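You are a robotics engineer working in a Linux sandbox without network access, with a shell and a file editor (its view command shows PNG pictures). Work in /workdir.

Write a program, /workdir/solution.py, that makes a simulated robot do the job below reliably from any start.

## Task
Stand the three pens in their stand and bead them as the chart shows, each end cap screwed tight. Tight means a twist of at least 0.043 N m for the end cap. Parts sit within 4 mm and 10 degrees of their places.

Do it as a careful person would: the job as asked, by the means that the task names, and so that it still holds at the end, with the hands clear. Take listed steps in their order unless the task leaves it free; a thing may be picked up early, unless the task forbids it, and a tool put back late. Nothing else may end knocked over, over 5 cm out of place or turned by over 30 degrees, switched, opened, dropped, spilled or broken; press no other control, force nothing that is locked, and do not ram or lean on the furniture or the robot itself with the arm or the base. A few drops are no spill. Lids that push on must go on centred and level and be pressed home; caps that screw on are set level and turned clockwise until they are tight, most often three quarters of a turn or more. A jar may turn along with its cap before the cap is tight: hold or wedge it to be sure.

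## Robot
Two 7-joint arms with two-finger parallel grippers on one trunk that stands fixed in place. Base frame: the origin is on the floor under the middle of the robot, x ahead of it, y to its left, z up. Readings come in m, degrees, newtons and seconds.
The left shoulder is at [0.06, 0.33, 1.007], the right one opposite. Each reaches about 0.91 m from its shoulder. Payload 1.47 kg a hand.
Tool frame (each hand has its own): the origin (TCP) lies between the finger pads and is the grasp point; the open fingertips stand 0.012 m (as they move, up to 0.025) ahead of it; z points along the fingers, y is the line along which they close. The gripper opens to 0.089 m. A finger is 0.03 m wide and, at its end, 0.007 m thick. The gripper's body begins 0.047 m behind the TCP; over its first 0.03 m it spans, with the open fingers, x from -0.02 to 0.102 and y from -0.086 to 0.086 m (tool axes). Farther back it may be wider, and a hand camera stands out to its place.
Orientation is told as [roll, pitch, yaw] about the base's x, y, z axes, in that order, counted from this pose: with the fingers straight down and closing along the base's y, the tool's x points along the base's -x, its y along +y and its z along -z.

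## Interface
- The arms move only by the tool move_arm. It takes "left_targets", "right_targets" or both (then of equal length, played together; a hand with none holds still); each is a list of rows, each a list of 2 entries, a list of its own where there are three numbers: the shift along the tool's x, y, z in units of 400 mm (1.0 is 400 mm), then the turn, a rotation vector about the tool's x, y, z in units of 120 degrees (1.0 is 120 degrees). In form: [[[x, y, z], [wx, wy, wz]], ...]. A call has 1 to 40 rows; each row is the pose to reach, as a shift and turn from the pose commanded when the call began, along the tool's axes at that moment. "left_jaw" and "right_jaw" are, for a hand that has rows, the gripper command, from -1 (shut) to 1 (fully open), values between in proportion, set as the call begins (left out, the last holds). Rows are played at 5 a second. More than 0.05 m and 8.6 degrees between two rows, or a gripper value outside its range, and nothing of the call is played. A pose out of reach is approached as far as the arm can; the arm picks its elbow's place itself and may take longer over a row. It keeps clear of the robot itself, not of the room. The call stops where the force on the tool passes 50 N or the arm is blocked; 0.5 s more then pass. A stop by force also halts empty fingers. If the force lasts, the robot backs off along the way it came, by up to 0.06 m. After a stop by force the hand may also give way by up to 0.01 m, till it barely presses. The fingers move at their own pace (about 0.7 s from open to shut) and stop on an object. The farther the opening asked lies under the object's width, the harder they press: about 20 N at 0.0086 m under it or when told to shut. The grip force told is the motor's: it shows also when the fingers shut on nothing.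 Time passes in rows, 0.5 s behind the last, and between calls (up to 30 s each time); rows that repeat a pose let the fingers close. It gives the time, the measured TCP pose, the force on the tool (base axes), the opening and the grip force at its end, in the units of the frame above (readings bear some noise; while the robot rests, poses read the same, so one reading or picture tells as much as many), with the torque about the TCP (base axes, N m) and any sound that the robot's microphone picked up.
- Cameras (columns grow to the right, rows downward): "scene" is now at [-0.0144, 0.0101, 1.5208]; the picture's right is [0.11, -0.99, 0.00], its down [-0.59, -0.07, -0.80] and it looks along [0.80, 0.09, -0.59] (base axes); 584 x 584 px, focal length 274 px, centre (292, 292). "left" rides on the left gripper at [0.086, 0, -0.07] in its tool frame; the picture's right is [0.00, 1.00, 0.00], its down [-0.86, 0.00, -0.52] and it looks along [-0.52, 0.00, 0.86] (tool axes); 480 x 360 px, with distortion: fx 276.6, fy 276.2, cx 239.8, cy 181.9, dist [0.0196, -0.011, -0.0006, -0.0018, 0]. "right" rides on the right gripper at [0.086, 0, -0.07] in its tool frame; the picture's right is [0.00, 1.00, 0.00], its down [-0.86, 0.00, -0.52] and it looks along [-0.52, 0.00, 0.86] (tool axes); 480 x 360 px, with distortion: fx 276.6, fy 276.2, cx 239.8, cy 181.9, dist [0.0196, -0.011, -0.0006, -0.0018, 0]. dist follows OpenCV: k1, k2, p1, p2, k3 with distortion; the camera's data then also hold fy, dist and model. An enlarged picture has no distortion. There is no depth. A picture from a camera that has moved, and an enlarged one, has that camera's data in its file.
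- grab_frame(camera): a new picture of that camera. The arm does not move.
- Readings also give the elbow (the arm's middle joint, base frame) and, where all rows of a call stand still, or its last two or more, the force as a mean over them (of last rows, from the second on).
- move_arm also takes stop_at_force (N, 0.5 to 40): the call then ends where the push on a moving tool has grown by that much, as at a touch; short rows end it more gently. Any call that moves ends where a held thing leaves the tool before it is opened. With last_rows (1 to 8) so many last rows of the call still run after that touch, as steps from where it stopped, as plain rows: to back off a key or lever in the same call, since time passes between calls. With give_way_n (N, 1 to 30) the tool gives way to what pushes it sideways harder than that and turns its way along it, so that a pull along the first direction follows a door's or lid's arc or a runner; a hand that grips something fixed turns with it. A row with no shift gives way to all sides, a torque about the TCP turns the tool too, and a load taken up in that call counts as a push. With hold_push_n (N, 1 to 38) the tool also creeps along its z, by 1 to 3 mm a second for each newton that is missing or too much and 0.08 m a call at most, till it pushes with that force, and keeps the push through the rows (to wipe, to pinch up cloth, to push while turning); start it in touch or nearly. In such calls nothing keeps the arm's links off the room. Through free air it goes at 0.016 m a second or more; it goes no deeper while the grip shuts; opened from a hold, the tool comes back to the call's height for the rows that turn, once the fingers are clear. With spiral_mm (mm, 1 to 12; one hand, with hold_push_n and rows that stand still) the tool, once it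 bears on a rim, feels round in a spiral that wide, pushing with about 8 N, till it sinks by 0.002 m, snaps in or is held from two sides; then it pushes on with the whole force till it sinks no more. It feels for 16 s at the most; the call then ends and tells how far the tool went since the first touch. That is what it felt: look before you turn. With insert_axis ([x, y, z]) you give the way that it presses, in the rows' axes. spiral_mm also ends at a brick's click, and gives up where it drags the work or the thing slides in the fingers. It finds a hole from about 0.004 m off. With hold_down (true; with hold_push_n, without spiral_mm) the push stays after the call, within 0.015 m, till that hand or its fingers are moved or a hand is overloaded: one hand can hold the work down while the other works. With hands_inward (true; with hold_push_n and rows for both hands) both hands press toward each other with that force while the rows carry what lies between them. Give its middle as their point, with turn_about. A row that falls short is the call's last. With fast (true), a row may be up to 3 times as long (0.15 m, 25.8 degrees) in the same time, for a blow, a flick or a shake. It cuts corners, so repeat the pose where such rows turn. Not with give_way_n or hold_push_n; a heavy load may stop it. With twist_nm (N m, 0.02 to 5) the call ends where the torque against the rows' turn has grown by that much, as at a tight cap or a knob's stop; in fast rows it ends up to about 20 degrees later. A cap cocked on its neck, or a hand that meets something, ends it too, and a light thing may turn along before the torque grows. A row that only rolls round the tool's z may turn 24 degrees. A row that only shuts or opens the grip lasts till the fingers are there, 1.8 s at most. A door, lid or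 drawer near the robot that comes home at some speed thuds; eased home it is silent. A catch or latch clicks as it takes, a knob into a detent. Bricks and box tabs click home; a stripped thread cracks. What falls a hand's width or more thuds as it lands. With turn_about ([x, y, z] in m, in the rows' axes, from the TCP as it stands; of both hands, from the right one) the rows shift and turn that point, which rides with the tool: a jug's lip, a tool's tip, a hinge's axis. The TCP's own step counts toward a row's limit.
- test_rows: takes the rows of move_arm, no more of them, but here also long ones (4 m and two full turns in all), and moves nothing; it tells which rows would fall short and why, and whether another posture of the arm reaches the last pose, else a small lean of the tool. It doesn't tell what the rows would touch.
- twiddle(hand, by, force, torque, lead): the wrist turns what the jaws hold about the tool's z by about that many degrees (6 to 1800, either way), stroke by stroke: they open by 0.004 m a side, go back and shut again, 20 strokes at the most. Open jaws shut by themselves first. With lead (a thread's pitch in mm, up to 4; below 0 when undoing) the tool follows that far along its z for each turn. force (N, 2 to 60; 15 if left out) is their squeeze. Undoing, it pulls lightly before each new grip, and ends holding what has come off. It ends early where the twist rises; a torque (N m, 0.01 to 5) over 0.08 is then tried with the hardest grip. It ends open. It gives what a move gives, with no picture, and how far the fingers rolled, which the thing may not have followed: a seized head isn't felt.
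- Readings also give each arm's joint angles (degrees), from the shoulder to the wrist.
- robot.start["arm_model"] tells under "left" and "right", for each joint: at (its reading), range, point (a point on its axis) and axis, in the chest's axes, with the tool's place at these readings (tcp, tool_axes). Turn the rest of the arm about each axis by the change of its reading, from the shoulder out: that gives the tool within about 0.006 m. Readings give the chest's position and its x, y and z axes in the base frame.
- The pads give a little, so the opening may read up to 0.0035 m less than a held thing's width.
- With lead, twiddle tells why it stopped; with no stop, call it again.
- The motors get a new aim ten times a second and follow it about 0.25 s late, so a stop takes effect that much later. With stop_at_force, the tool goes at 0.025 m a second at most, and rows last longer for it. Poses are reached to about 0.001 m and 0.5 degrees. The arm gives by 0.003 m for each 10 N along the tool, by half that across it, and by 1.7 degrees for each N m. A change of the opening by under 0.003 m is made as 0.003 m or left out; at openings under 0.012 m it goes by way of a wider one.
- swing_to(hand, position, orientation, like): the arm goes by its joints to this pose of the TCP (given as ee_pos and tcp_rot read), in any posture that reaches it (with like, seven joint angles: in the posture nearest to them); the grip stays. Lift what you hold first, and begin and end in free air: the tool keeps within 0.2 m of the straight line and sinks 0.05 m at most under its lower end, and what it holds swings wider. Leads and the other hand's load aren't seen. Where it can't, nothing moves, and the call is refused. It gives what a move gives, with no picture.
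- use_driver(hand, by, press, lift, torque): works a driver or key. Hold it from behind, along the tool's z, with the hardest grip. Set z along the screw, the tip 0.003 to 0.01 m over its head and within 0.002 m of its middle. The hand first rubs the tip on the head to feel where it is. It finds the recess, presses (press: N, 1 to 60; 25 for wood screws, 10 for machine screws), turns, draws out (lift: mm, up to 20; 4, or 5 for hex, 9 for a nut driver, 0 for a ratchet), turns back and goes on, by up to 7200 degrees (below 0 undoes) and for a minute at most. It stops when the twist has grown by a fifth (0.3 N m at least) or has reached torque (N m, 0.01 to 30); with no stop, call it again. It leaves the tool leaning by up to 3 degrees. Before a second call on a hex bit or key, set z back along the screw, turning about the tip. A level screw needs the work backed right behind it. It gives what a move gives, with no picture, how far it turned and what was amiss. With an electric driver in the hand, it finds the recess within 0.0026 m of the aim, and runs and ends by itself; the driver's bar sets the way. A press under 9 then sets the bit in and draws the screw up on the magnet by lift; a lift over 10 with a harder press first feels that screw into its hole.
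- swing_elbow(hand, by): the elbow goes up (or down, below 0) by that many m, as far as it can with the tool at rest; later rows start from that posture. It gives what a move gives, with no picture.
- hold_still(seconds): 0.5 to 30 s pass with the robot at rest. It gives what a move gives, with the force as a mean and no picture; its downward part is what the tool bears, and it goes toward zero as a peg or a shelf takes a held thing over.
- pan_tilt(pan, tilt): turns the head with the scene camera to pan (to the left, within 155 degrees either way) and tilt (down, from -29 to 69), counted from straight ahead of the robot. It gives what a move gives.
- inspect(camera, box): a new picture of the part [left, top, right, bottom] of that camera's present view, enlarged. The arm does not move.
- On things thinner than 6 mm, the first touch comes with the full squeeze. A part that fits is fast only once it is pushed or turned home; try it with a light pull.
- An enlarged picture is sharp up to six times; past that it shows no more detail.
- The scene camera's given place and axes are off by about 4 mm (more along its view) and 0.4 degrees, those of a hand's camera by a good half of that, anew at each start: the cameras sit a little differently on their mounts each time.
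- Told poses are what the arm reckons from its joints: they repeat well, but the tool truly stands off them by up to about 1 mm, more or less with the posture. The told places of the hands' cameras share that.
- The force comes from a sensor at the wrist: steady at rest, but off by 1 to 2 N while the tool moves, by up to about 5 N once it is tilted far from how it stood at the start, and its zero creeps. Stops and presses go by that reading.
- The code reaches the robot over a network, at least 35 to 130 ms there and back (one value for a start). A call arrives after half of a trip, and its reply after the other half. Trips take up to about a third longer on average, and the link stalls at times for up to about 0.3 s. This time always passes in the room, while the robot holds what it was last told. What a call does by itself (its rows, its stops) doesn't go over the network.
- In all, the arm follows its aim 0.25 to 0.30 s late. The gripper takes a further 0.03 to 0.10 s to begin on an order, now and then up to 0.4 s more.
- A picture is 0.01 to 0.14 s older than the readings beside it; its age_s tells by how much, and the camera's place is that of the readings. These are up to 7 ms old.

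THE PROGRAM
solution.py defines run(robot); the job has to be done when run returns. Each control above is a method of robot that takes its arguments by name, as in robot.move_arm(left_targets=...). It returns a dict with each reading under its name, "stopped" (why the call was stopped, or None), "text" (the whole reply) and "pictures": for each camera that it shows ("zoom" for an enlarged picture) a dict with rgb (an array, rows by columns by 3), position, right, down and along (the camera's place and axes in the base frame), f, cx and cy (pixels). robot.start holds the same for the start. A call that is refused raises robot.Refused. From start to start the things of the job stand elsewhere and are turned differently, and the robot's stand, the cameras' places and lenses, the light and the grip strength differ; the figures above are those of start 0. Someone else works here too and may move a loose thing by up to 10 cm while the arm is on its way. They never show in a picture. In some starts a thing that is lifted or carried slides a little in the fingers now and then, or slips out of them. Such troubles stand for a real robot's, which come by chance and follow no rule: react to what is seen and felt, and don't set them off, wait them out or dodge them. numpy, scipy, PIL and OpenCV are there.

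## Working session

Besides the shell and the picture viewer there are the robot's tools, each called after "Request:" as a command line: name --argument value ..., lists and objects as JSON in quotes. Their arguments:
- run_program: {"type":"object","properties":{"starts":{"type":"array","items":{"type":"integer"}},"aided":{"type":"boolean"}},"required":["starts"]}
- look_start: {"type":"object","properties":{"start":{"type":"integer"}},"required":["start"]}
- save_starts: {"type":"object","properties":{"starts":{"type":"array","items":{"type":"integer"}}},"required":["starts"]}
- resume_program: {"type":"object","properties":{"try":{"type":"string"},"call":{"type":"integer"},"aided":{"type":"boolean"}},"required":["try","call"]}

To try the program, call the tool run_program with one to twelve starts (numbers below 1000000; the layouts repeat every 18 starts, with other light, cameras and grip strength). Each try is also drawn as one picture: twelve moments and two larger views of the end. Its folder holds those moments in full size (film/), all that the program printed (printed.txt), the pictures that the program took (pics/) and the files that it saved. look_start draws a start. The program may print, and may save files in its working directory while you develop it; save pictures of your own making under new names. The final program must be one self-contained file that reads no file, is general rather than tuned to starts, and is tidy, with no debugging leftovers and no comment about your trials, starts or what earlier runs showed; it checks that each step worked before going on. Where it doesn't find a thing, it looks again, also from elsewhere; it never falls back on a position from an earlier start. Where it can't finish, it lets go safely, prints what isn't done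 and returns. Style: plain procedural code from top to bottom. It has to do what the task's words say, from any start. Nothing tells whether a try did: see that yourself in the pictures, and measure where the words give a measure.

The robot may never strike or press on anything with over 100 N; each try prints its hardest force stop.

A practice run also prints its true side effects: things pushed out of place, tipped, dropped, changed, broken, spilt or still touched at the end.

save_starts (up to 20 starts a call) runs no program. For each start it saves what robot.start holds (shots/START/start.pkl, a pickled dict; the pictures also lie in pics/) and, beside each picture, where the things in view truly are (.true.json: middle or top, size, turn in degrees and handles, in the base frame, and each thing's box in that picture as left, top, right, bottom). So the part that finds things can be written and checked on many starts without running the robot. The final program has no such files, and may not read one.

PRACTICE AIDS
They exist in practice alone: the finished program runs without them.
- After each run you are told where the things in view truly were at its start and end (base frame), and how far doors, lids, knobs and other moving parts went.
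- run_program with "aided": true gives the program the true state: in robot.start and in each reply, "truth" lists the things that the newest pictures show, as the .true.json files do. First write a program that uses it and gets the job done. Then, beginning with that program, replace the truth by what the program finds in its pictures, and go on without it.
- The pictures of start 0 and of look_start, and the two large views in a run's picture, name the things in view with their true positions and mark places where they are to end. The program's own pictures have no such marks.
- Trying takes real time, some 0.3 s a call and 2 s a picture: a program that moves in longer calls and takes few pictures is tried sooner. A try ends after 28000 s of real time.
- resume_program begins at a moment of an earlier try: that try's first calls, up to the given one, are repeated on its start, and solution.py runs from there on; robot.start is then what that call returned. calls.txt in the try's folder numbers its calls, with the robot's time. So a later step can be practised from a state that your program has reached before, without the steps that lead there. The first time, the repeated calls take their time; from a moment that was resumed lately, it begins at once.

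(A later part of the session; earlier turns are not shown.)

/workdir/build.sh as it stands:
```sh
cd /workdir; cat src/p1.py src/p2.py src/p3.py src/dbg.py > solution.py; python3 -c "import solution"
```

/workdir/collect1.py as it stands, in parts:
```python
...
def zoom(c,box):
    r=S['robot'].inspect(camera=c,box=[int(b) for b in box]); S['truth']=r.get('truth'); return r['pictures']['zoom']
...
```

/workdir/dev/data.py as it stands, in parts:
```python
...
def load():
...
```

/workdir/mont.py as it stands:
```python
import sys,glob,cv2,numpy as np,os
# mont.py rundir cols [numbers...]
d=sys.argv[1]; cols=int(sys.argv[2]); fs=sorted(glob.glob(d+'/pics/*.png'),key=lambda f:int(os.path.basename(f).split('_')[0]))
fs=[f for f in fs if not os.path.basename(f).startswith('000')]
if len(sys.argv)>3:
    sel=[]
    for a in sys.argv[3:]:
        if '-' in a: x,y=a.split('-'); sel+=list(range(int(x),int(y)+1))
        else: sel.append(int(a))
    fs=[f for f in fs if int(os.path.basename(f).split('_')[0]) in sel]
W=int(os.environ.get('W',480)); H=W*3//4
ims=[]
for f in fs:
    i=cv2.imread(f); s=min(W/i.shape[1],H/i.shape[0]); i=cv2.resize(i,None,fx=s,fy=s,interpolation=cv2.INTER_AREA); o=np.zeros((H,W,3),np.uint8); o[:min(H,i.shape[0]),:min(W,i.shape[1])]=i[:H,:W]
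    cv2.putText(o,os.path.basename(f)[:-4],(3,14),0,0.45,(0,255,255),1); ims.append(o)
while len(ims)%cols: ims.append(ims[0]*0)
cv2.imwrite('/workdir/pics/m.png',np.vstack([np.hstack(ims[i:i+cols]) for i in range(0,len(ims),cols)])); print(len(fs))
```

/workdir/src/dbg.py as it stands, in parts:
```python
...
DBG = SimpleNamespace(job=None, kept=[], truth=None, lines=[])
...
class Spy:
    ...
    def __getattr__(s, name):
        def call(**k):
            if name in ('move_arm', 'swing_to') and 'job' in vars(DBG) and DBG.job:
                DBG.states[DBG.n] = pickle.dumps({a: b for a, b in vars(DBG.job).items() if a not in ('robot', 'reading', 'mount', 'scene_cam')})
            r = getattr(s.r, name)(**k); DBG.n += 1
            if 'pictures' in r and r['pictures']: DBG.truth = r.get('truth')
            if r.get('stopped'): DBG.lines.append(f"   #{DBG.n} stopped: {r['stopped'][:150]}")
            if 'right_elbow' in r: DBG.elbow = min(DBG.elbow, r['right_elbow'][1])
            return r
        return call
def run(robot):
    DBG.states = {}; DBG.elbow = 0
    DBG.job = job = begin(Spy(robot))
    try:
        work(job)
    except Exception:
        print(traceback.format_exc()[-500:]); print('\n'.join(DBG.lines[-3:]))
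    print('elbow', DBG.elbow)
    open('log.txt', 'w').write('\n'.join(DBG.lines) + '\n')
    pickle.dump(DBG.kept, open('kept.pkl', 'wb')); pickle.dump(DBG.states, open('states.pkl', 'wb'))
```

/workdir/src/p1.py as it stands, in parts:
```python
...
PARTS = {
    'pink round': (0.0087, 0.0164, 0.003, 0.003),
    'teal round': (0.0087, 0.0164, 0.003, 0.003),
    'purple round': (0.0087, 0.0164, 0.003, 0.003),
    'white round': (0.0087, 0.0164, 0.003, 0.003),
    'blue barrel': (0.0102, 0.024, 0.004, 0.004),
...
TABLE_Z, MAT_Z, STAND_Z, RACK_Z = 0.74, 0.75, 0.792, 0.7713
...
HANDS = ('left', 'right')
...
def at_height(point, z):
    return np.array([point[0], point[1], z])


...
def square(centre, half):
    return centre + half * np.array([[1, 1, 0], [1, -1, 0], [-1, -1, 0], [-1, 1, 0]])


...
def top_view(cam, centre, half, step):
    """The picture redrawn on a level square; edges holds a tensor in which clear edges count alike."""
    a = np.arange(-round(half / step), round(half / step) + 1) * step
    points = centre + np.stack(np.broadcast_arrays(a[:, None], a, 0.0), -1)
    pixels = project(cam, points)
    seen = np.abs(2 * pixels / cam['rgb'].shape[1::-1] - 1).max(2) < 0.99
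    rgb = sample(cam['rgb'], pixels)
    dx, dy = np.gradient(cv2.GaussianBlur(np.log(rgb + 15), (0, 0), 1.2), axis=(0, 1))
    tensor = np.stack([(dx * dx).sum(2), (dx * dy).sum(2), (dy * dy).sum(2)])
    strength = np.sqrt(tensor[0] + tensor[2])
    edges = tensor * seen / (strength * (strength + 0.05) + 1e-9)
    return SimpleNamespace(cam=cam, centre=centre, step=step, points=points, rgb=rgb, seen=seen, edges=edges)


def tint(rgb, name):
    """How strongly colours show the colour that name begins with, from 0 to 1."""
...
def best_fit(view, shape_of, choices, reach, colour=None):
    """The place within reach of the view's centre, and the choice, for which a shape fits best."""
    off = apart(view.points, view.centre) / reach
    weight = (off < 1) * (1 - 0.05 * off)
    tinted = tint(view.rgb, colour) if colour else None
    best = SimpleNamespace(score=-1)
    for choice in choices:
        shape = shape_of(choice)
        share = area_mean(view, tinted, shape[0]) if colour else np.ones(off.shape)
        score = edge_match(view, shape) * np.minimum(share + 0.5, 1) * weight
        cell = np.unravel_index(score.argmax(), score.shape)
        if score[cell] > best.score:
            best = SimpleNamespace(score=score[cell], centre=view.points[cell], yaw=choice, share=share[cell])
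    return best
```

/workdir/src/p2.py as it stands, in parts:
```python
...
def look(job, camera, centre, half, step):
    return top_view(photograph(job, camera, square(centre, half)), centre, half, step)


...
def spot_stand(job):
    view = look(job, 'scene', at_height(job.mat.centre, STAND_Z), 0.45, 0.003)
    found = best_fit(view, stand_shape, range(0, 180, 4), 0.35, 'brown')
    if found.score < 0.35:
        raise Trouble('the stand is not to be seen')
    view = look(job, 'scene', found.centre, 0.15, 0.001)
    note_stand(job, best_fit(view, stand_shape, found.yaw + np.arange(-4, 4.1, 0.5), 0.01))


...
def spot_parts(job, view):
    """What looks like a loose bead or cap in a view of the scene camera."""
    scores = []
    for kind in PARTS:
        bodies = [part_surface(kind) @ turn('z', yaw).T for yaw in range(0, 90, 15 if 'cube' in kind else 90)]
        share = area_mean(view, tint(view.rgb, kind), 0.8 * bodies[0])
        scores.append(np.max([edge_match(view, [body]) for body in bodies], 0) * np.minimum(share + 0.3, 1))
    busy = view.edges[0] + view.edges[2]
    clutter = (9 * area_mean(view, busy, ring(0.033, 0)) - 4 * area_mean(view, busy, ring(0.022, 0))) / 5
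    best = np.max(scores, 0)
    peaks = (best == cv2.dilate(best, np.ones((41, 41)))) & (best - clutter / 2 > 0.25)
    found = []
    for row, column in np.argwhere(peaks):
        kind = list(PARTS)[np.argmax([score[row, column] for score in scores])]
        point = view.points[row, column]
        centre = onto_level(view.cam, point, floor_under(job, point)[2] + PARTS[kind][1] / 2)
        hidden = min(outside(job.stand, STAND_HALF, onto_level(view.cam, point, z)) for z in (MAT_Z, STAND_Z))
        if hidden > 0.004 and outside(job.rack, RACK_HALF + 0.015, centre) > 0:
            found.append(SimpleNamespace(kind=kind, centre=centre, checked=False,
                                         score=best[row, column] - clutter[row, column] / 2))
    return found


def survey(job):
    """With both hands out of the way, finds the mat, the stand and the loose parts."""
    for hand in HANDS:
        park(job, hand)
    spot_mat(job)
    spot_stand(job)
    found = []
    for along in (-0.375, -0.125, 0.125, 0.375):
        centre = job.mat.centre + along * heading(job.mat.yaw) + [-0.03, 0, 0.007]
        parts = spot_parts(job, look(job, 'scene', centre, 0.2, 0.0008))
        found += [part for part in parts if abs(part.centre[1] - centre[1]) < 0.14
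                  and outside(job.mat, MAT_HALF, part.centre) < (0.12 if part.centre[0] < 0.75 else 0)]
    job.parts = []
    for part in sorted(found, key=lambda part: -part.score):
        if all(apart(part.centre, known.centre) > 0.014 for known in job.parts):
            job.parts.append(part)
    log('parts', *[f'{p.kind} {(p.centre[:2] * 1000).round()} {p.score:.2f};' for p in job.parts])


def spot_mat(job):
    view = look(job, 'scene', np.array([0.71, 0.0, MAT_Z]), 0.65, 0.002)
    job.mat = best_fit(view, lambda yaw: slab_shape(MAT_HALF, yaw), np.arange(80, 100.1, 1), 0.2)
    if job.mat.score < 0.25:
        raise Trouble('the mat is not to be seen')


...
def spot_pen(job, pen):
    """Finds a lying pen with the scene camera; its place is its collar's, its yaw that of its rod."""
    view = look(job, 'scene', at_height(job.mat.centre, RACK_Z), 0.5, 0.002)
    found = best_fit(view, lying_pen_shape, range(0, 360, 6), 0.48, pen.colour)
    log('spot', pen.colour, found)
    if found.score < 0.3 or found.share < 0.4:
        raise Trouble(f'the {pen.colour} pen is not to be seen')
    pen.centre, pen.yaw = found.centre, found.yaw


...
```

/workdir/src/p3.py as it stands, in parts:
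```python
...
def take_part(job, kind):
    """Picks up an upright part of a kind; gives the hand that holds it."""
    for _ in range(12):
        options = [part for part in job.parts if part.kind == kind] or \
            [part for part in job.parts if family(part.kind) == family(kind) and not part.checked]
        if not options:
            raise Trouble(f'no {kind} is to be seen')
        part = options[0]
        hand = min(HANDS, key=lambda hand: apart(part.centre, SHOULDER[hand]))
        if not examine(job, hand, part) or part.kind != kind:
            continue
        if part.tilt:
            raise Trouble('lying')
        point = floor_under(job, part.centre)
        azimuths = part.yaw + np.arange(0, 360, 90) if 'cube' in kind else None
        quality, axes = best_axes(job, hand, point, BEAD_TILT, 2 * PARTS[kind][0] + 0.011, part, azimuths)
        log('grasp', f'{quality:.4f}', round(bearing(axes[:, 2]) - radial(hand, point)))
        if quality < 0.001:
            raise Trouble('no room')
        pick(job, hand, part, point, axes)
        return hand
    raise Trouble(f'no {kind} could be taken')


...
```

```bash
cd /workdir; ls runs/015_start42 runs/015_start42/pics | head -70 | tr '\n' ' '; cat runs/015_start42/log.txt | cut -c1-150 | head; W=400 python3 mont.py runs/015_start42 5
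```

```text
runs/015_start42: calls.txt film film.png kept.pkl log.txt pics printed.txt solution.py states.pkl  runs/015_start42/pics: 000_left.json 000_left.png 000_right.json 000_right.png 000_scene.json 000_scene.png 006_scene.json 006_scene.png 007_zoom.json 007_zoom.png 008_zoom.json 008_zoom.png 009_zoom.json 009_zoom.png 012_zoom.json 012_zoom.png 013_zoom.json 013_zoom.png 018_zoom.json 018_zoom.png 019_zoom.json 019_zoom.png 020_zoom.json 020_zoom.png 024_zoom.json 024_zoom.png 025_zoom.json 025_zoom.png 026_zoom.json 026_zoom.png 027_zoom.json 027_zoom.png 028_zoom.json 028_zoom.png 030_zoom.json 030_zoom.png 031_zoom.json 031_zoom.png 032_zoom.json 032_zoom.png 034_zoom.json 034_zoom.png 035_zoom.json 035_zoom.png 036_zoom.json 036_zoom.png 037_zoom.json 037_zoom.png 15 #10 stand right [ [800.3 -67.3] y90.0 t0 s0.55 c1.00]
24 #15 stand left [ [794.9 -68.6] y90.0 t0 s0.59 c1.00]
24 #17 stand left [ [796.2 -68.6] y90.0 t0 s0.52 c1.00]
29 #21 shifts [-3.   0.1  5.7] [ 0.2  0.6 -2.8] [-4.8  7.4  0. ]
29 #22 spot pink [ [754. 218.] y270.0 t0 s0.54 c0.64]
29 #23 spot teal [ [1086. -108.] y174.0 t0 s0.54 c0.50]
29 #24 spot purple [ [1046. -224.] y168.0 t0 s0.53 c0.72]
29 #31 parts gold spacer [ 767. -264.] 0.70; gold spacer [ 696. -191.] 0.67; white round [611. 318.] 0.66; white round [ 652. -184.] 0.65; gold spacer
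21
```

View /workdir/pics/m.png

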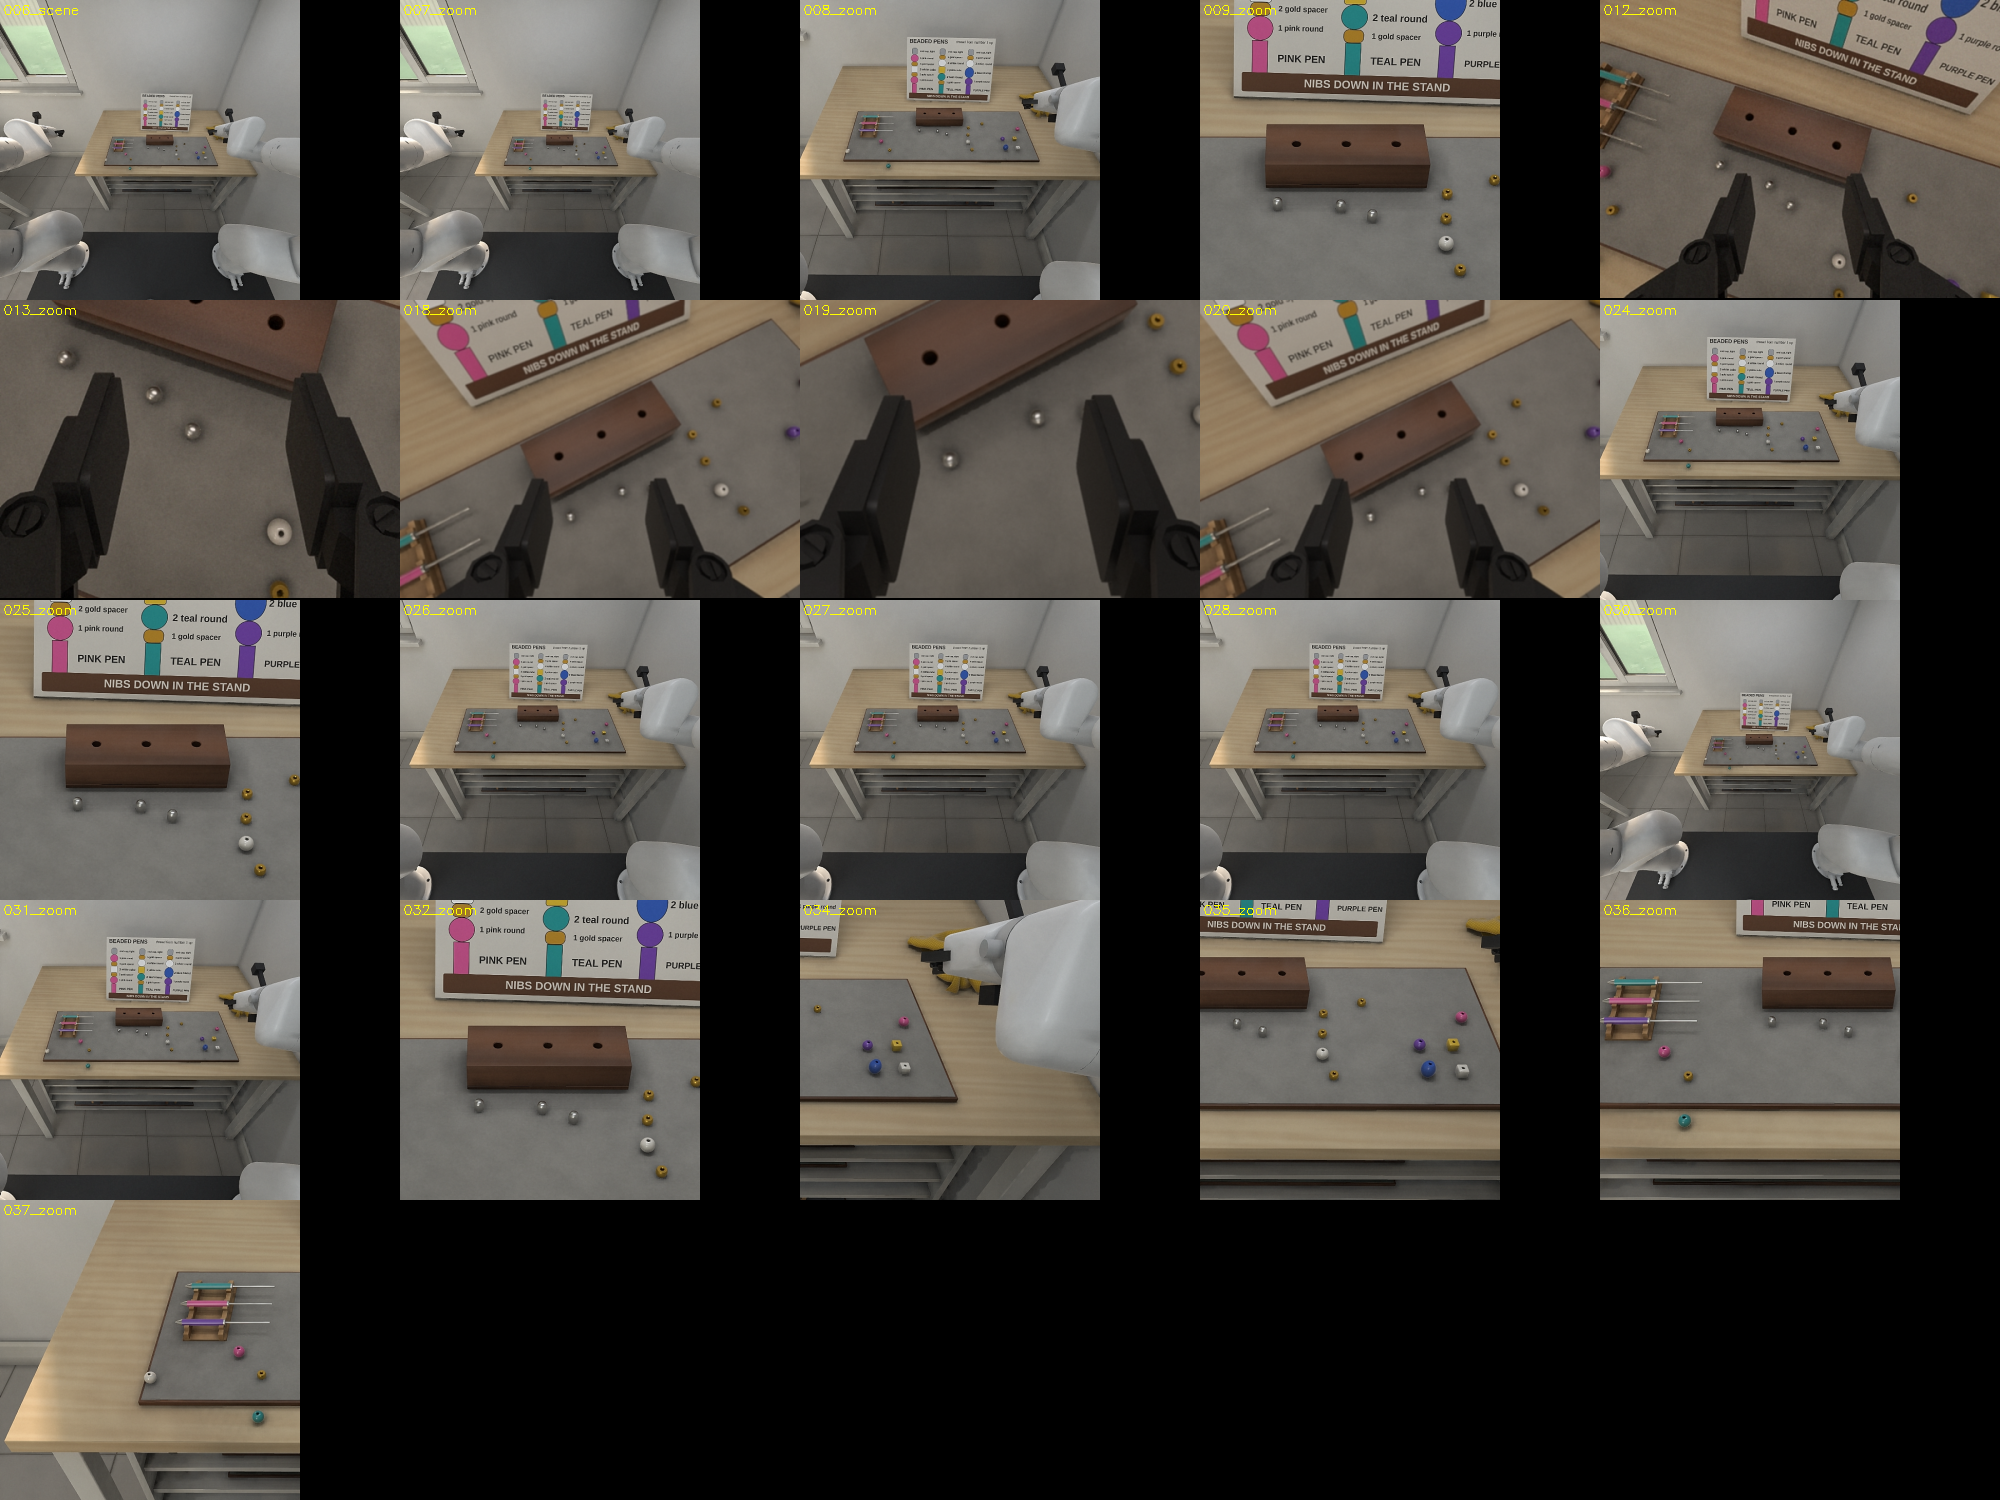

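```bash
cd /workdir; python3 - <<'E'
import re
s=open('src/p1.py').read()
s=s.replace("""    a = np.arange(-round(half / step), round(half / step) + 1) * step
    points = centre + np.stack(np.broadcast_arrays(a[:, None], a, 0.0), -1)
""","""    x, y = (np.arange(-cells, cells + 1) * step for cells in np.round(np.resize(half, 2) / step))
    points = centre + np.stack(np.broadcast_arrays(x[:, None], y, 0.0), -1)
""").replace("redrawn on a level square","redrawn on a level rectangle")
s=s.replace("""    return centre + half * np.array([[1, 1, 0]""","""    return centre + np.resize(half, 3) * np.array([[1, 1, 0]""")
open('src/p1.py','w').write(s)
s=open('src/p2.py').read()
s=s.replace("""    view = look(job, 'scene', at_height(job.mat.centre, STAND_Z), 0.45, 0.003)
    found = best_fit(view, stand_shape, range(0, 180, 4), 0.35, 'brown')""","""    view = look(job, 'scene', at_height(job.mat.centre, STAND_Z), (0.26, 0.45), 0.003)
    found = best_fit(view, stand_shape, range(0, 180, 4), 0.35, 'brown')""")
s=s.replace("look(job, 'scene', centre, 0.2, 0.0008))","look(job, 'scene', centre, (0.2, 0.16), 0.0008))")
s=s.replace("look(job, 'scene', np.array([0.71, 0.0, MAT_Z]), 0.65, 0.002)","look(job, 'scene', np.array([0.71, 0.0, MAT_Z]), (0.27, 0.55), 0.002)")
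s=s.replace("""    view = look(job, 'scene', at_height(job.mat.centre, RACK_Z), 0.5, 0.002)
    found = best_fit(view, lying_pen_shape, range(0, 360, 6), 0.48, pen.colour)""","""    view = look(job, 'scene', at_height(job.mat.centre, RACK_Z) - [0.03, 0, 0], (0.2, 0.5), 0.002)
    found = best_fit(view, lying_pen_shape, range(0, 360, 6), 0.5, pen.colour)""")
s=s.replace("""        kind = list(PARTS)[np.argmax([score[row, column] for score in scores])]
""","""        near = {kind: score[max(row - 5, 0):row + 6, max(column - 5, 0):column + 6].max()
                for kind, score in zip(PARTS, scores)}
        kind = max(near, key=near.get)
""").replace("kind=kind, centre=centre, checked=False,","kind=kind, centre=centre, checked=False, likeness=near,")
open('src/p2.py','w').write(s)
s=open('src/p3.py').read()
s=s.replace("""        part = options[0]
""","""        part = max(options, key=lambda part: part.score + 3 * (part.likeness[kind] - max(part.likeness.values())))
""")
open('src/p3.py','w').write(s)
E
sh build.sh
```

```text
(no output)
```

Request:
run_program --starts '[36,38,42]' --aided true

```text
start 36: the program ran to its end; ended at 34 s after 24 calls; force stops 0; side effects: none; picture: runs/016_start36/film.png
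truly, at the start (base frame, m): pen stand middle [0.798, 0.082, 0.771], turned -90.0 degrees; pink pen middle [0.753, 0.362, 0.771], turned 0.0 degrees; pink round bead middle [0.753, -0.263, 0.758], turned 171.0 degrees; gold spacer bead middle [0.58, 0.356, 0.754], turned -146.0 degrees; white cube bead middle [0.621, -0.233, 0.757], turned -90.0 degrees; gold spacer bead middle [0.623, -0.092, 0.754], turned 70.0 degrees; pink round bead middle [0.58, 0.432, 0.758], turned 97.0 degrees; teal pen middle [0.797, 0.362, 0.771], turned 0.0 degrees; gold spacer bead middle [0.672, -0.081, 0.754], turned -6.0 degrees; teal round bead middle [0.662, 0.261, 0.758], turned 120.0 degrees; yellow cube bead middle [0.673, -0.233, 0.757], turned -90.0 degrees; white round bead middle [0.64, -0.059, 0.758], turned -6.0 degrees; gold spacer bead middle [0.673, -0.133, 0.754], turned -90.0 degrees; purple pen middle [0.709, 0.362, 0.771], turned 0.0 degrees; purple round bead middle [0.673, -0.183, 0.758], turned -90.0 degrees; blue barrel bead middle [0.621, -0.183, 0.762], turned -90.0 degrees
truly, at the end (base frame, m): pen stand middle [0.798, 0.082, 0.771], turned -90.0 degrees; pink pen middle [0.753, 0.362, 0.771], turned 0.0 degrees; pink round bead middle [0.753, -0.263, 0.758], turned 171.0 degrees; gold spacer bead middle [0.58, 0.356, 0.754], turned -146.0 degrees; white cube bead middle [0.621, -0.233, 0.757], turned -90.0 degrees; gold spacer bead middle [0.623, -0.092, 0.754], turned 70.0 degrees; pink round bead middle [0.58, 0.432, 0.758], turned 97.0 degrees; teal pen middle [0.797, 0.362, 0.771], turned 0.0 degrees; gold spacer bead middle [0.672, -0.081, 0.754], turned -6.0 degrees; teal round bead middle [0.662, 0.261, 0.758], turned 120.0 degrees; yellow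 cube bead middle [0.673, -0.233, 0.757], turned -90.0 degrees; white round bead middle [0.64, -0.059, 0.758], turned -6.0 degrees; gold spacer bead middle [0.673, -0.133, 0.754], turned -90.0 degrees; purple pen middle [0.709, 0.362, 0.771], turned 0.0 degrees; purple round bead middle [0.673, -0.183, 0.758], turned -90.0 degrees; blue barrel bead middle [0.621, -0.183, 0.762], turned -90.0 degrees
Traceback (most recent call last):
  File "solution.py", line 831, in run
    work(job)
    ~~~~^^^^^
  File "solution.py", line 793, in work
    take_stock(job)
    ~~~~~~~~~~^^^^^
  File "solution.py", line 785, in take_stock
    spot_pen(job, pen)
    ~~~~~~~~^^^^^^^^^^
  File "solution.py", line 521, in spot_pen
    raise Trouble(f'the {pen.colour} pen is not to be seen')
<run_path>.Trouble: the teal pen is not to be seen

32 #22 shifts [-5.9 -0.1  3. ] [-4.2 -0.6  4. ] [5.6 9.3 0. ]
32 #23 spot pink [ [756. 360.] y270.0 t0 s0.57 c0.54]
32 #24 spot teal [ [798. 362.] y270.0 t0 s0.41 c0.32]
elbow -0.3919

start 38: the program ran to its end; ended at 31 s after 22 calls; force stops 0; side effects: none; picture: runs/016_start38/film.png
truly, at the start (base frame, m): pen stand middle [0.798, -0.018, 0.771], turned -90.0 degrees; pink pen middle [0.753, 0.262, 0.771], turned 0.0 degrees; pink round bead middle [0.758, -0.328, 0.758], turned -79.0 degrees; gold spacer bead middle [0.579, 0.369, 0.754], turned 133.0 degrees; white cube bead middle [0.621, -0.333, 0.757], turned -90.0 degrees; gold spacer bead middle [0.798, -0.186, 0.754], turned -138.0 degrees; pink round bead middle [0.549, 0.148, 0.748], turned 101.0 degrees; teal pen middle [0.797, 0.262, 0.771], turned 0.0 degrees; gold spacer bead middle [0.703, -0.167, 0.754], turned -157.0 degrees; teal round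 bead middle [0.591, 0.319, 0.758], turned -80.0 degrees; yellow cube bead middle [0.673, -0.333, 0.757], turned -90.0 degrees; white round bead middle [0.656, -0.174, 0.758], turned 129.0 degrees; gold spacer bead middle [0.663, -0.128, 0.754], turned -48.0 degrees; purple pen middle [0.709, 0.262, 0.771], turned 0.0 degrees; purple round bead middle [0.673, -0.283, 0.758], turned -90.0 degrees; blue barrel bead middle [0.621, -0.283, 0.762], turned -90.0 degrees
truly, at the end (base frame, m): pen stand middle [0.798, -0.018, 0.771], turned -90.0 degrees; pink pen middle [0.753, 0.262, 0.771], turned 0.0 degrees; pink round bead middle [0.758, -0.328, 0.758], turned -79.0 degrees; gold spacer bead middle [0.579, 0.369, 0.754], turned 133.0 degrees; white cube bead middle [0.621, -0.333, 0.757], turned -90.0 degrees; gold spacer bead middle [0.798, -0.186, 0.754], turned -138.0 degrees; pink round bead middle [0.549, 0.148, 0.748], turned 101.0 degrees; teal pen middle [0.797, 0.262, 0.771], turned 0.0 degrees; gold spacer bead middle [0.703, -0.167, 0.754], turned -157.0 degrees; teal round bead middle [0.591, 0.319, 0.758], turned -80.0 degrees; yellow cube bead middle [0.673, -0.333, 0.757], turned -90.0 degrees; white round bead middle [0.656, -0.174, 0.758], turned 129.0 degrees; gold spacer bead middle [0.663, -0.128, 0.754], turned -48.0 degrees; purple pen middle [0.709, 0.262, 0.771], turned 0.0 degrees; purple round bead middle [0.673, -0.283, 0.758], turned -90.0 degrees; blue barrel bead middle [0.621, -0.283, 0.762], turned -90.0 degrees
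Traceback (most recent call last):
  File "solution.py", line 831, in run
    work(job)
    ~~~~^^^^^
  File "solution.py", line 793, in work
    take_stock(job)
    ~~~~~~~~~~^^^^^
  File "solution.py", line 785, in take_stock
    spot_pen(job, pen)
    ~~~~~~~~^^^^^^^^^^
  File "solution.py", line 521, in spot_pen
    raise Trouble(f'the {pen.colour} pen is not to be seen')
<run_path>.Trouble: the teal pen is not to be seen

29 #20 shifts [ 0.3 -1.3 -1.1] [0.1 0.1 0.9] [16.6  4.6  0. ]
29 #21 spot pink [ [756. 258.] y270.0 t0 s0.45 c0.48]
29 #22 spot teal [ [796. 258.] y270.0 t0 s0.38 c0.37]
elbow -0.5152

start 42: the program ran to its end; ended at 32 s after 23 calls; force stops 0; side effects: none; picture: runs/016_start42/film.png
truly, at the start (base frame, m): pen stand middle [0.798, -0.068, 0.771], turned -90.0 degrees; pink pen middle [0.753, 0.212, 0.771], turned 0.0 degrees; pink round bead middle [0.732, -0.412, 0.758], turned 65.0 degrees; gold spacer bead middle [0.612, 0.141, 0.754], turned -163.0 degrees; white cube bead middle [0.621, -0.383, 0.757], turned -90.0 degrees; gold spacer bead middle [0.699, -0.19, 0.754], turned 112.0 degrees; pink round bead middle [0.657, 0.181, 0.758], turned 13.0 degrees; teal pen middle [0.797, 0.212, 0.771], turned 0.0 degrees; gold spacer bead middle [0.615, -0.196, 0.754], turned -76.0 degrees; teal round bead middle [0.537, 0.139, 0.748], turned 18.0 degrees; yellow cube bead middle [0.673, -0.383, 0.757], turned -90.0 degrees; white round bead middle [0.654, -0.184, 0.758], turned 146.0 degrees; gold spacer bead middle [0.743, -0.197, 0.754], turned 178.0 degrees; purple pen middle [0.709, 0.212, 0.771], turned 0.0 degrees; purple round bead middle [0.673, -0.333, 0.758], turned -90.0 degrees; blue barrel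 bead middle [0.621, -0.333, 0.762], turned -90.0 degrees
truly, at the end (base frame, m): pen stand middle [0.798, -0.068, 0.771], turned -90.0 degrees; pink pen middle [0.753, 0.212, 0.771], turned 0.0 degrees; pink round bead middle [0.732, -0.412, 0.758], turned 65.0 degrees; gold spacer bead middle [0.612, 0.141, 0.754], turned -163.0 degrees; white cube bead middle [0.621, -0.383, 0.757], turned -90.0 degrees; gold spacer bead middle [0.699, -0.19, 0.754], turned 112.0 degrees; pink round bead middle [0.657, 0.181, 0.758], turned 13.0 degrees; teal pen middle [0.797, 0.212, 0.771], turned 0.0 degrees; gold spacer bead middle [0.615, -0.196, 0.754], turned -76.0 degrees; teal round bead middle [0.537, 0.139, 0.748], turned 18.0 degrees; yellow cube bead middle [0.673, -0.383, 0.757], turned -90.0 degrees; white round bead middle [0.654, -0.184, 0.758], turned 146.0 degrees; gold spacer bead middle [0.743, -0.197, 0.754], turned 178.0 degrees; purple pen middle [0.709, 0.212, 0.771], turned 0.0 degrees; purple round bead middle [0.673, -0.333, 0.758], turned -90.0 degrees; blue barrel bead middle [0.621, -0.333, 0.762], turned -90.0 degrees
Traceback (most recent call last):
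  File "solution.py", line 831, in run
    work(job)
    ~~~~^^^^^
  File "solution.py", line 793, in work
    take_stock(job)
    ~~~~~~~~~~^^^^^
  File "solution.py", line 785, in take_stock
    spot_pen(job, pen)
    ~~~~~~~~^^^^^^^^^^
  File "solution.py", line 521, in spot_pen
    raise Trouble(f'the {pen.colour} pen is not to be seen')
<run_path>.Trouble: the teal pen is not to be seen

29 #21 shifts [-2.7 -0.1  5.8] [ 0.2  0.8 -3.2] [-4.1  7.4  0. ]
29 #22 spot pink [ [758. 212.] y270.0 t0 s0.57 c0.52]
29 #23 spot teal [ [800. 212.] y270.0 t0 s0.44 c0.26]
elbow -0.4902
```

```bash
cd /workdir; head -c 900 runs/016_start38/calls.txt; echo; python3 - <<'E'
import json,cv2,glob,numpy as np,sys
sys.path.insert(0,'/workdir'); import solution as s
ims=[]
for st in (36,38,42):
    f=sorted(glob.glob(f'runs/016_start{st}/pics/*zoom.png'))[-1]; c=json.load(open(f[:-3]+'json')); 
    c={k:np.array(v) for k,v in c.items() if k in ('position','right','down','along','f','cx','cy')} if 'position' in c else print(c)
    c['rgb']=cv2.imread(f)[...,::-1]
    y={36:.36,38:.26,42:.21}[st]
    v=s.top_view(c,np.array([0.75,y,s.RACK_Z]),(0.08,0.1),0.0005)
    ims.append(np.hstack([v.rgb[::-1,::-1,::-1]]+[np.dstack([s.tint(v.rgb,'teal'),s.tint(v.rgb,'pink'),s.tint(v.rgb,'purple')])[::-1,::-1]*255]))
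cv2.imwrite('pics/m.png',np.hstack(ims[:2]))
E
```

```text
1 3.4 s swing_to
2 6.8 s swing_to
3 8.0 s pan_tilt
4 8.1 s grab_frame
5 8.2 s inspect
6 9.0 s inspect
7 9.7 s inspect
8 13.6 s move_arm
9 13.7 s inspect
10 14.6 s inspect
11 15.9 s move_arm
12 18.4 s swing_to
13 23.4 s move_arm
14 23.5 s inspect
15 24.4 s inspect
16 24.5 s inspect
17 26.5 s move_arm
18 28.8 s swing_to
19 28.9 s inspect
20 29.6 s inspect
21 30.0 s inspect
22 31.2 s inspect
[ WARN:0@0.409] global loadsave.cpp:1063 imwrite_ Unsupported depth image for selected encoder is fallbacked to CV_8U.
```

View /workdir/pics/m.png

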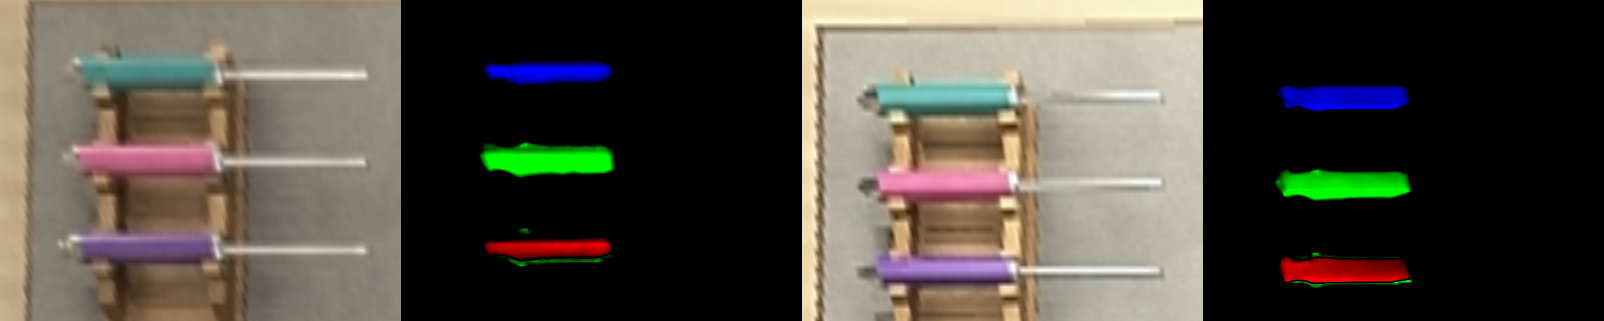

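```bash
cd /workdir; python3 - <<'E'
s=open('src/p1.py').read()
s=s.replace("np.minimum(share + 0.5, 1) * weight","np.minimum(2 * share + 0.3, 1) * weight")
open('src/p1.py','w').write(s)
for f in ('p2','p3'):
    s=open(f'src/{f}.py').read(); s=s.replace("found.score < 0.3 or found.share < 0.4","found.score < 0.25 or found.share < 0.15"); open(f'src/{f}.py','w').write(s)
s=open('src/dbg.py').read()
s=s.replace("""            if 'right_elbow' in r: DBG.elbow = min(DBG.elbow, r['right_elbow'][1])
""","""            for h in HANDS:
                if h + '_targets' in k or k.get('hand') == h:
                    if h == 'right': DBG.elbow = min(DBG.elbow, r['right_elbow'][1])
                    DBG.moves.append(f"#{DBG.n} {r['clock']:.0f} {name[:5]} {h} {np.round(r[h+'_ee_pos'],3)} q{np.round(r[h+'_joint angles']).astype(int)} e{np.round(r[h+'_elbow'],2)} F{r[h+'_contact_force']} w{r[h+'_grip_width']}")
            if 'sound' in r['text'].lower() or 'heard' in r['text'].lower(): DBG.lines.append(f"   #{DBG.n} sound: " + str({a: b for a, b in r.items() if 'sound' in a or 'heard' in a})[:150])
""").replace("DBG.elbow = 0","DBG.elbow = 0; DBG.moves = []").replace("    pickle.dump(DBG.kept","    open('moves.txt', 'w').write('\\n'.join(DBG.moves) + '\\n')\n    pickle.dump(DBG.kept").replace("traceback.format_exc()[-500:]","''.join(traceback.format_exc().splitlines(True)[-1:]), [f.lineno for f in traceback.extract_tb(__import__('sys').exc_info()[2])]")
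open('src/dbg.py','w').write(s)
E
sh build.sh
```

```text
(no output)
```

Request:
run_program --starts '[38,42]' --aided true

```text
start 38: the program ran to its end; ended at 62 s after 42 calls; force stops 0; side effects: pen purple is still touched; picture: runs/017_start38/film.png
truly, at the start (base frame, m): pen stand middle [0.798, -0.018, 0.771], turned -90.0 degrees; pink pen middle [0.753, 0.262, 0.771], turned 0.0 degrees; pink round bead middle [0.758, -0.328, 0.758], turned -79.0 degrees; gold spacer bead middle [0.579, 0.369, 0.754], turned 133.0 degrees; white cube bead middle [0.621, -0.333, 0.757], turned -90.0 degrees; gold spacer bead middle [0.798, -0.186, 0.754], turned -138.0 degrees; pink round bead middle [0.549, 0.148, 0.748], turned 101.0 degrees; teal pen middle [0.797, 0.262, 0.771], turned 0.0 degrees; gold spacer bead middle [0.703, -0.167, 0.754], turned -157.0 degrees; teal round bead middle [0.591, 0.319, 0.758], turned -80.0 degrees; yellow cube bead middle [0.673, -0.333, 0.757], turned -90.0 degrees; white round bead middle [0.656, -0.174, 0.758], turned 129.0 degrees; gold spacer bead middle [0.663, -0.128, 0.754], turned -48.0 degrees; purple pen middle [0.709, 0.262, 0.771], turned 0.0 degrees; purple round bead middle [0.673, -0.283, 0.758], turned -90.0 degrees; blue barrel bead middle [0.621, -0.283, 0.762], turned -90.0 degrees
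truly, at the end (base frame, m): pen stand middle [0.798, -0.018, 0.771], turned -90.0 degrees; pink pen middle [0.753, 0.262, 0.771], turned 0.0 degrees; pink round bead middle [0.758, -0.328, 0.758], turned -79.0 degrees; gold spacer bead middle [0.579, 0.369, 0.754], turned 133.0 degrees; white cube bead middle [0.621, -0.333, 0.757], turned -90.0 degrees; gold spacer bead middle [0.798, -0.186, 0.754], turned -138.0 degrees; pink round bead middle [0.549, 0.148, 0.748], turned 101.0 degrees; teal pen middle [0.797, 0.262, 0.771], turned 0.0 degrees; gold spacer bead middle [0.703, -0.167, 0.754], turned -157.0 degrees; teal round bead middle [0.591, 0.319, 0.758], turned -80.0 degrees; yellow cube bead middle [0.673, -0.333, 0.757], turned -90.0 degrees; white round bead middle [0.656, -0.174, 0.758], turned 129.0 degrees; gold spacer bead middle [0.663, -0.128, 0.754], turned -48.0 degrees; purple pen middle [0.895, -0.068, 1.024], turned -40.0 degrees; purple round bead middle [0.673, -0.283, 0.758], turned -90.0 degrees; blue barrel bead middle [0.621, -0.283, 0.762], turned -90.0 degrees
<run_path>.Trouble: the left hand did not get to its place (None)
 [835, 795, 595, 281, 263]
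29 #30 parts gold spacer [ 800. -183.] 0.74; gold spacer [ 738. -192.] 0.72; gold spacer [ 707. -165.] 0.69; gold spacer [ 665. -127.] 0.66; teal round [594. 316.] 0.60; purple round [ 679. -280.] 0.55; gold spacer [581. 365.] 0.55; yellow cube [ 677. -329.] 0.53; pink round [ 762. -324.] 0.53; end cap [706.  -8.] 0.52; end cap [626.  81.] 0.52; blue barrel [ 628. -281.] 0.52; white round [651. 144.] 0.50; pink round [554. 146.] 0.49; end cap [654. -95.] 0.48; white round [ 662. -172.] 0.44; white cube [ 626. -330.] 0.40; white cube [835.  98.] 0.29; white cube [835. 353.] 0.25; white cube [ 839. -135.] 0.25;
42 #32 pen purple [ [708.5 258. ] y270.0 t0 s0.58 c0.53]
58 #40 stand left [ [910.6  -5.4] y91.5 t0 s0.32 c1.00]
elbow -0.328

start 42: the program ran to its end; ended at 61 s after 43 calls; force stops 0; side effects: pen purple is still touched; picture: runs/017_start42/film.png
truly, at the start (base frame, m): pen stand middle [0.798, -0.068, 0.771], turned -90.0 degrees; pink pen middle [0.753, 0.212, 0.771], turned 0.0 degrees; pink round bead middle [0.732, -0.412, 0.758], turned 65.0 degrees; gold spacer bead middle [0.612, 0.141, 0.754], turned -163.0 degrees; white cube bead middle [0.621, -0.383, 0.757], turned -90.0 degrees; gold spacer bead middle [0.699, -0.19, 0.754], turned 112.0 degrees; pink round bead middle [0.657, 0.181, 0.758], turned 13.0 degrees; teal pen middle [0.797, 0.212, 0.771], turned 0.0 degrees; gold spacer bead middle [0.615, -0.196, 0.754], turned -76.0 degrees; teal round bead middle [0.537, 0.139, 0.748], turned 18.0 degrees; yellow cube bead middle [0.673, -0.383, 0.757], turned -90.0 degrees; white round bead middle [0.654, -0.184, 0.758], turned 146.0 degrees; gold spacer bead middle [0.743, -0.197, 0.754], turned 178.0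 degrees; purple pen middle [0.709, 0.212, 0.771], turned 0.0 degrees; purple round bead middle [0.673, -0.333, 0.758], turned -90.0 degrees; blue barrel bead middle [0.621, -0.333, 0.762], turned -90.0 degrees
truly, at the end (base frame, m): pen stand middle [0.798, -0.068, 0.771], turned -90.0 degrees; pink pen middle [0.753, 0.212, 0.771], turned 0.0 degrees; pink round bead middle [0.732, -0.412, 0.758], turned 65.0 degrees; gold spacer bead middle [0.612, 0.141, 0.754], turned -163.0 degrees; white cube bead middle [0.621, -0.383, 0.757], turned -90.0 degrees; gold spacer bead middle [0.699, -0.19, 0.754], turned 112.0 degrees; pink round bead middle [0.657, 0.181, 0.758], turned 13.0 degrees; teal pen middle [0.797, 0.212, 0.771], turned 0.0 degrees; gold spacer bead middle [0.615, -0.196, 0.754], turned -76.0 degrees; teal round bead middle [0.537, 0.139, 0.748], turned 18.0 degrees; yellow cube bead middle [0.673, -0.383, 0.757], turned -90.0 degrees; white round bead middle [0.654, -0.184, 0.758], turned 146.0 degrees; gold spacer bead middle [0.743, -0.197, 0.754], turned 178.0 degrees; purple pen middle [0.88, -0.096, 0.94], turned -43.0 degrees; purple round bead middle [0.673, -0.333, 0.758], turned -90.0 degrees; blue barrel bead middle [0.621, -0.333, 0.762], turned -90.0 degrees
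<run_path>.Trouble: the left hand did not get to its place (None)
 [835, 795, 595, 281, 263]
29 #31 parts gold spacer [ 767. -264.] 0.71; gold spacer [610. 145.] 0.67; white round [610. 319.] 0.67; white round [ 652. -184.] 0.67; gold spacer [ 696. -190.] 0.67; gold spacer [ 611. -195.] 0.66; gold spacer [ 741. -198.] 0.63; pink round [656. 185.] 0.56; purple round [ 670. -335.] 0.56; blue barrel [ 618. -334.] 0.55; yellow cube [ 670. -385.] 0.55; pink round [ 730. -415.] 0.51; teal round [532. 143.] 0.50; end cap [698. -98.] 0.50; white round [ 619. -385.] 0.49; white round [717.  23.] 0.40; white round [712. -56.] 0.37; white cube [835.  47.] 0.27;
43 #33 pen purple [ [708. 208.] y270.0 t0 s0.61 c0.42]
58 #41 stand left [ [882.8 -31.4] y87.0 t0 s0.31 c1.00]
elbow -0.4879
```

```bash
cd /workdir; cat runs/017_start42/moves.txt; W=400 python3 mont.py runs/017_start42 4 38-60
```

```text
#1 4 swing left [0.538 0.527 1.028] q[-28 -15   7 146  10   3  -8] e[0.04 0.31 1.3 ] F[0.3, -0.1, 0.2] w0.0887
#2 4 move_ right [ 0.472 -0.265  1.025] q[  91  -37  -64  118  -33   82 -143] e[ 0.11 -0.49  1.25] F[0.1, -0.1, -0.3] w0.0887
#3 8 swing right [ 0.567 -0.37   1.028] q[-11 -17   8 147  11   3  -9] e[ 0.03 -0.32  1.3 ] F[1.0, 1.0, 0.9] w0.0887
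#9 14 move_ right [ 0.689 -0.114  0.983] q[ -6  18  22 115 -40   3  32] e[ 0.2  -0.32  1.27] F[0.4, 0.0, 1.4] w0.05
#12 17 move_ right [ 0.689 -0.114  1.028] q[-14  14  32 113 -29   9  23] e[ 0.18 -0.33  1.28] F[0.8, 0.2, 1.0] w0.05
#13 18 swing right [ 0.566 -0.369  1.028] q[-11 -17   8 147  12   3  -9] e[ 0.02 -0.31  1.3 ] F[1.4, 0.8, 1.2] w0.05
#14 23 move_ left [ 0.696 -0.011  0.983] q[-16  38  51  96 -71  20  48] e[0.27 0.35 1.22] F[-0.2, 0.2, 0.0] w0.05
#18 26 move_ left [ 0.696 -0.012  1.028] q[-19  36  56  95 -63  25  41] e[0.26 0.35 1.23] F[-0.3, 0.1, 0.0] w0.05
#19 29 swing left [0.537 0.527 1.028] q[-28 -15   7 146  10   3  -8] e[0.04 0.31 1.3 ] F[0.1, -0.2, 0.3] w0.05
#32 43 move_ left [0.663 0.222 0.87 ] q[ 38  28 -39 127 -44 -26  49] e[0.22 0.25 1.25] F[-0.4, 0.2, -0.1] w0.05
#34 48 move_ left [0.704 0.23  0.81 ] q[-12  49  38  84 -59  63 -41] e[0.31 0.35 1.17] F[0.0, 0.1, 0.1] w0.0219
#35 49 move_ left [0.704 0.229 0.79 ] q[-11  50  37  84 -60  61 -40] e[0.31 0.35 1.16] F[-0.2, 0.1, 0.1] w0.0219
#36 50 move_ left [0.704 0.23  0.791] q[-11  50  37  84 -60  61 -40] e[0.31 0.35 1.16] F[-0.1, 0.0, 0.3] w0.0109
#37 51 move_ left [0.703 0.23  0.821] q[-12  48  38  84 -58  63 -42] e[0.31 0.35 1.17] F[-0.4, -0.3, -0.5] w0.0109
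#38 53 move_ left [0.704 0.23  1.018] q[-10  38  44  68 -48  84 -56] e[0.27 0.33 1.21] F[-0.3, -0.5, 0.1] w0.0109
#39 57 swing left [ 0.712 -0.08   1.014] q[ 18  38  25  97  24 -26 -34] e[0.26 0.24 1.21] F[0.0, 0.3, 0.0] w0.0109
#40 58 move_ left [ 0.711 -0.08   1.014] q[ 18  38  25  97  24 -26 -34] e[0.26 0.24 1.21] F[0.1, 0.0, -0.1] w0.0109
#43 61 move_ left [ 0.861 -0.086  0.921] q[28 86  0 24  2  0 -2] e[0.32 0.19 0.98] F[-0.2, -0.2, -0.1] w0.0109
3
```

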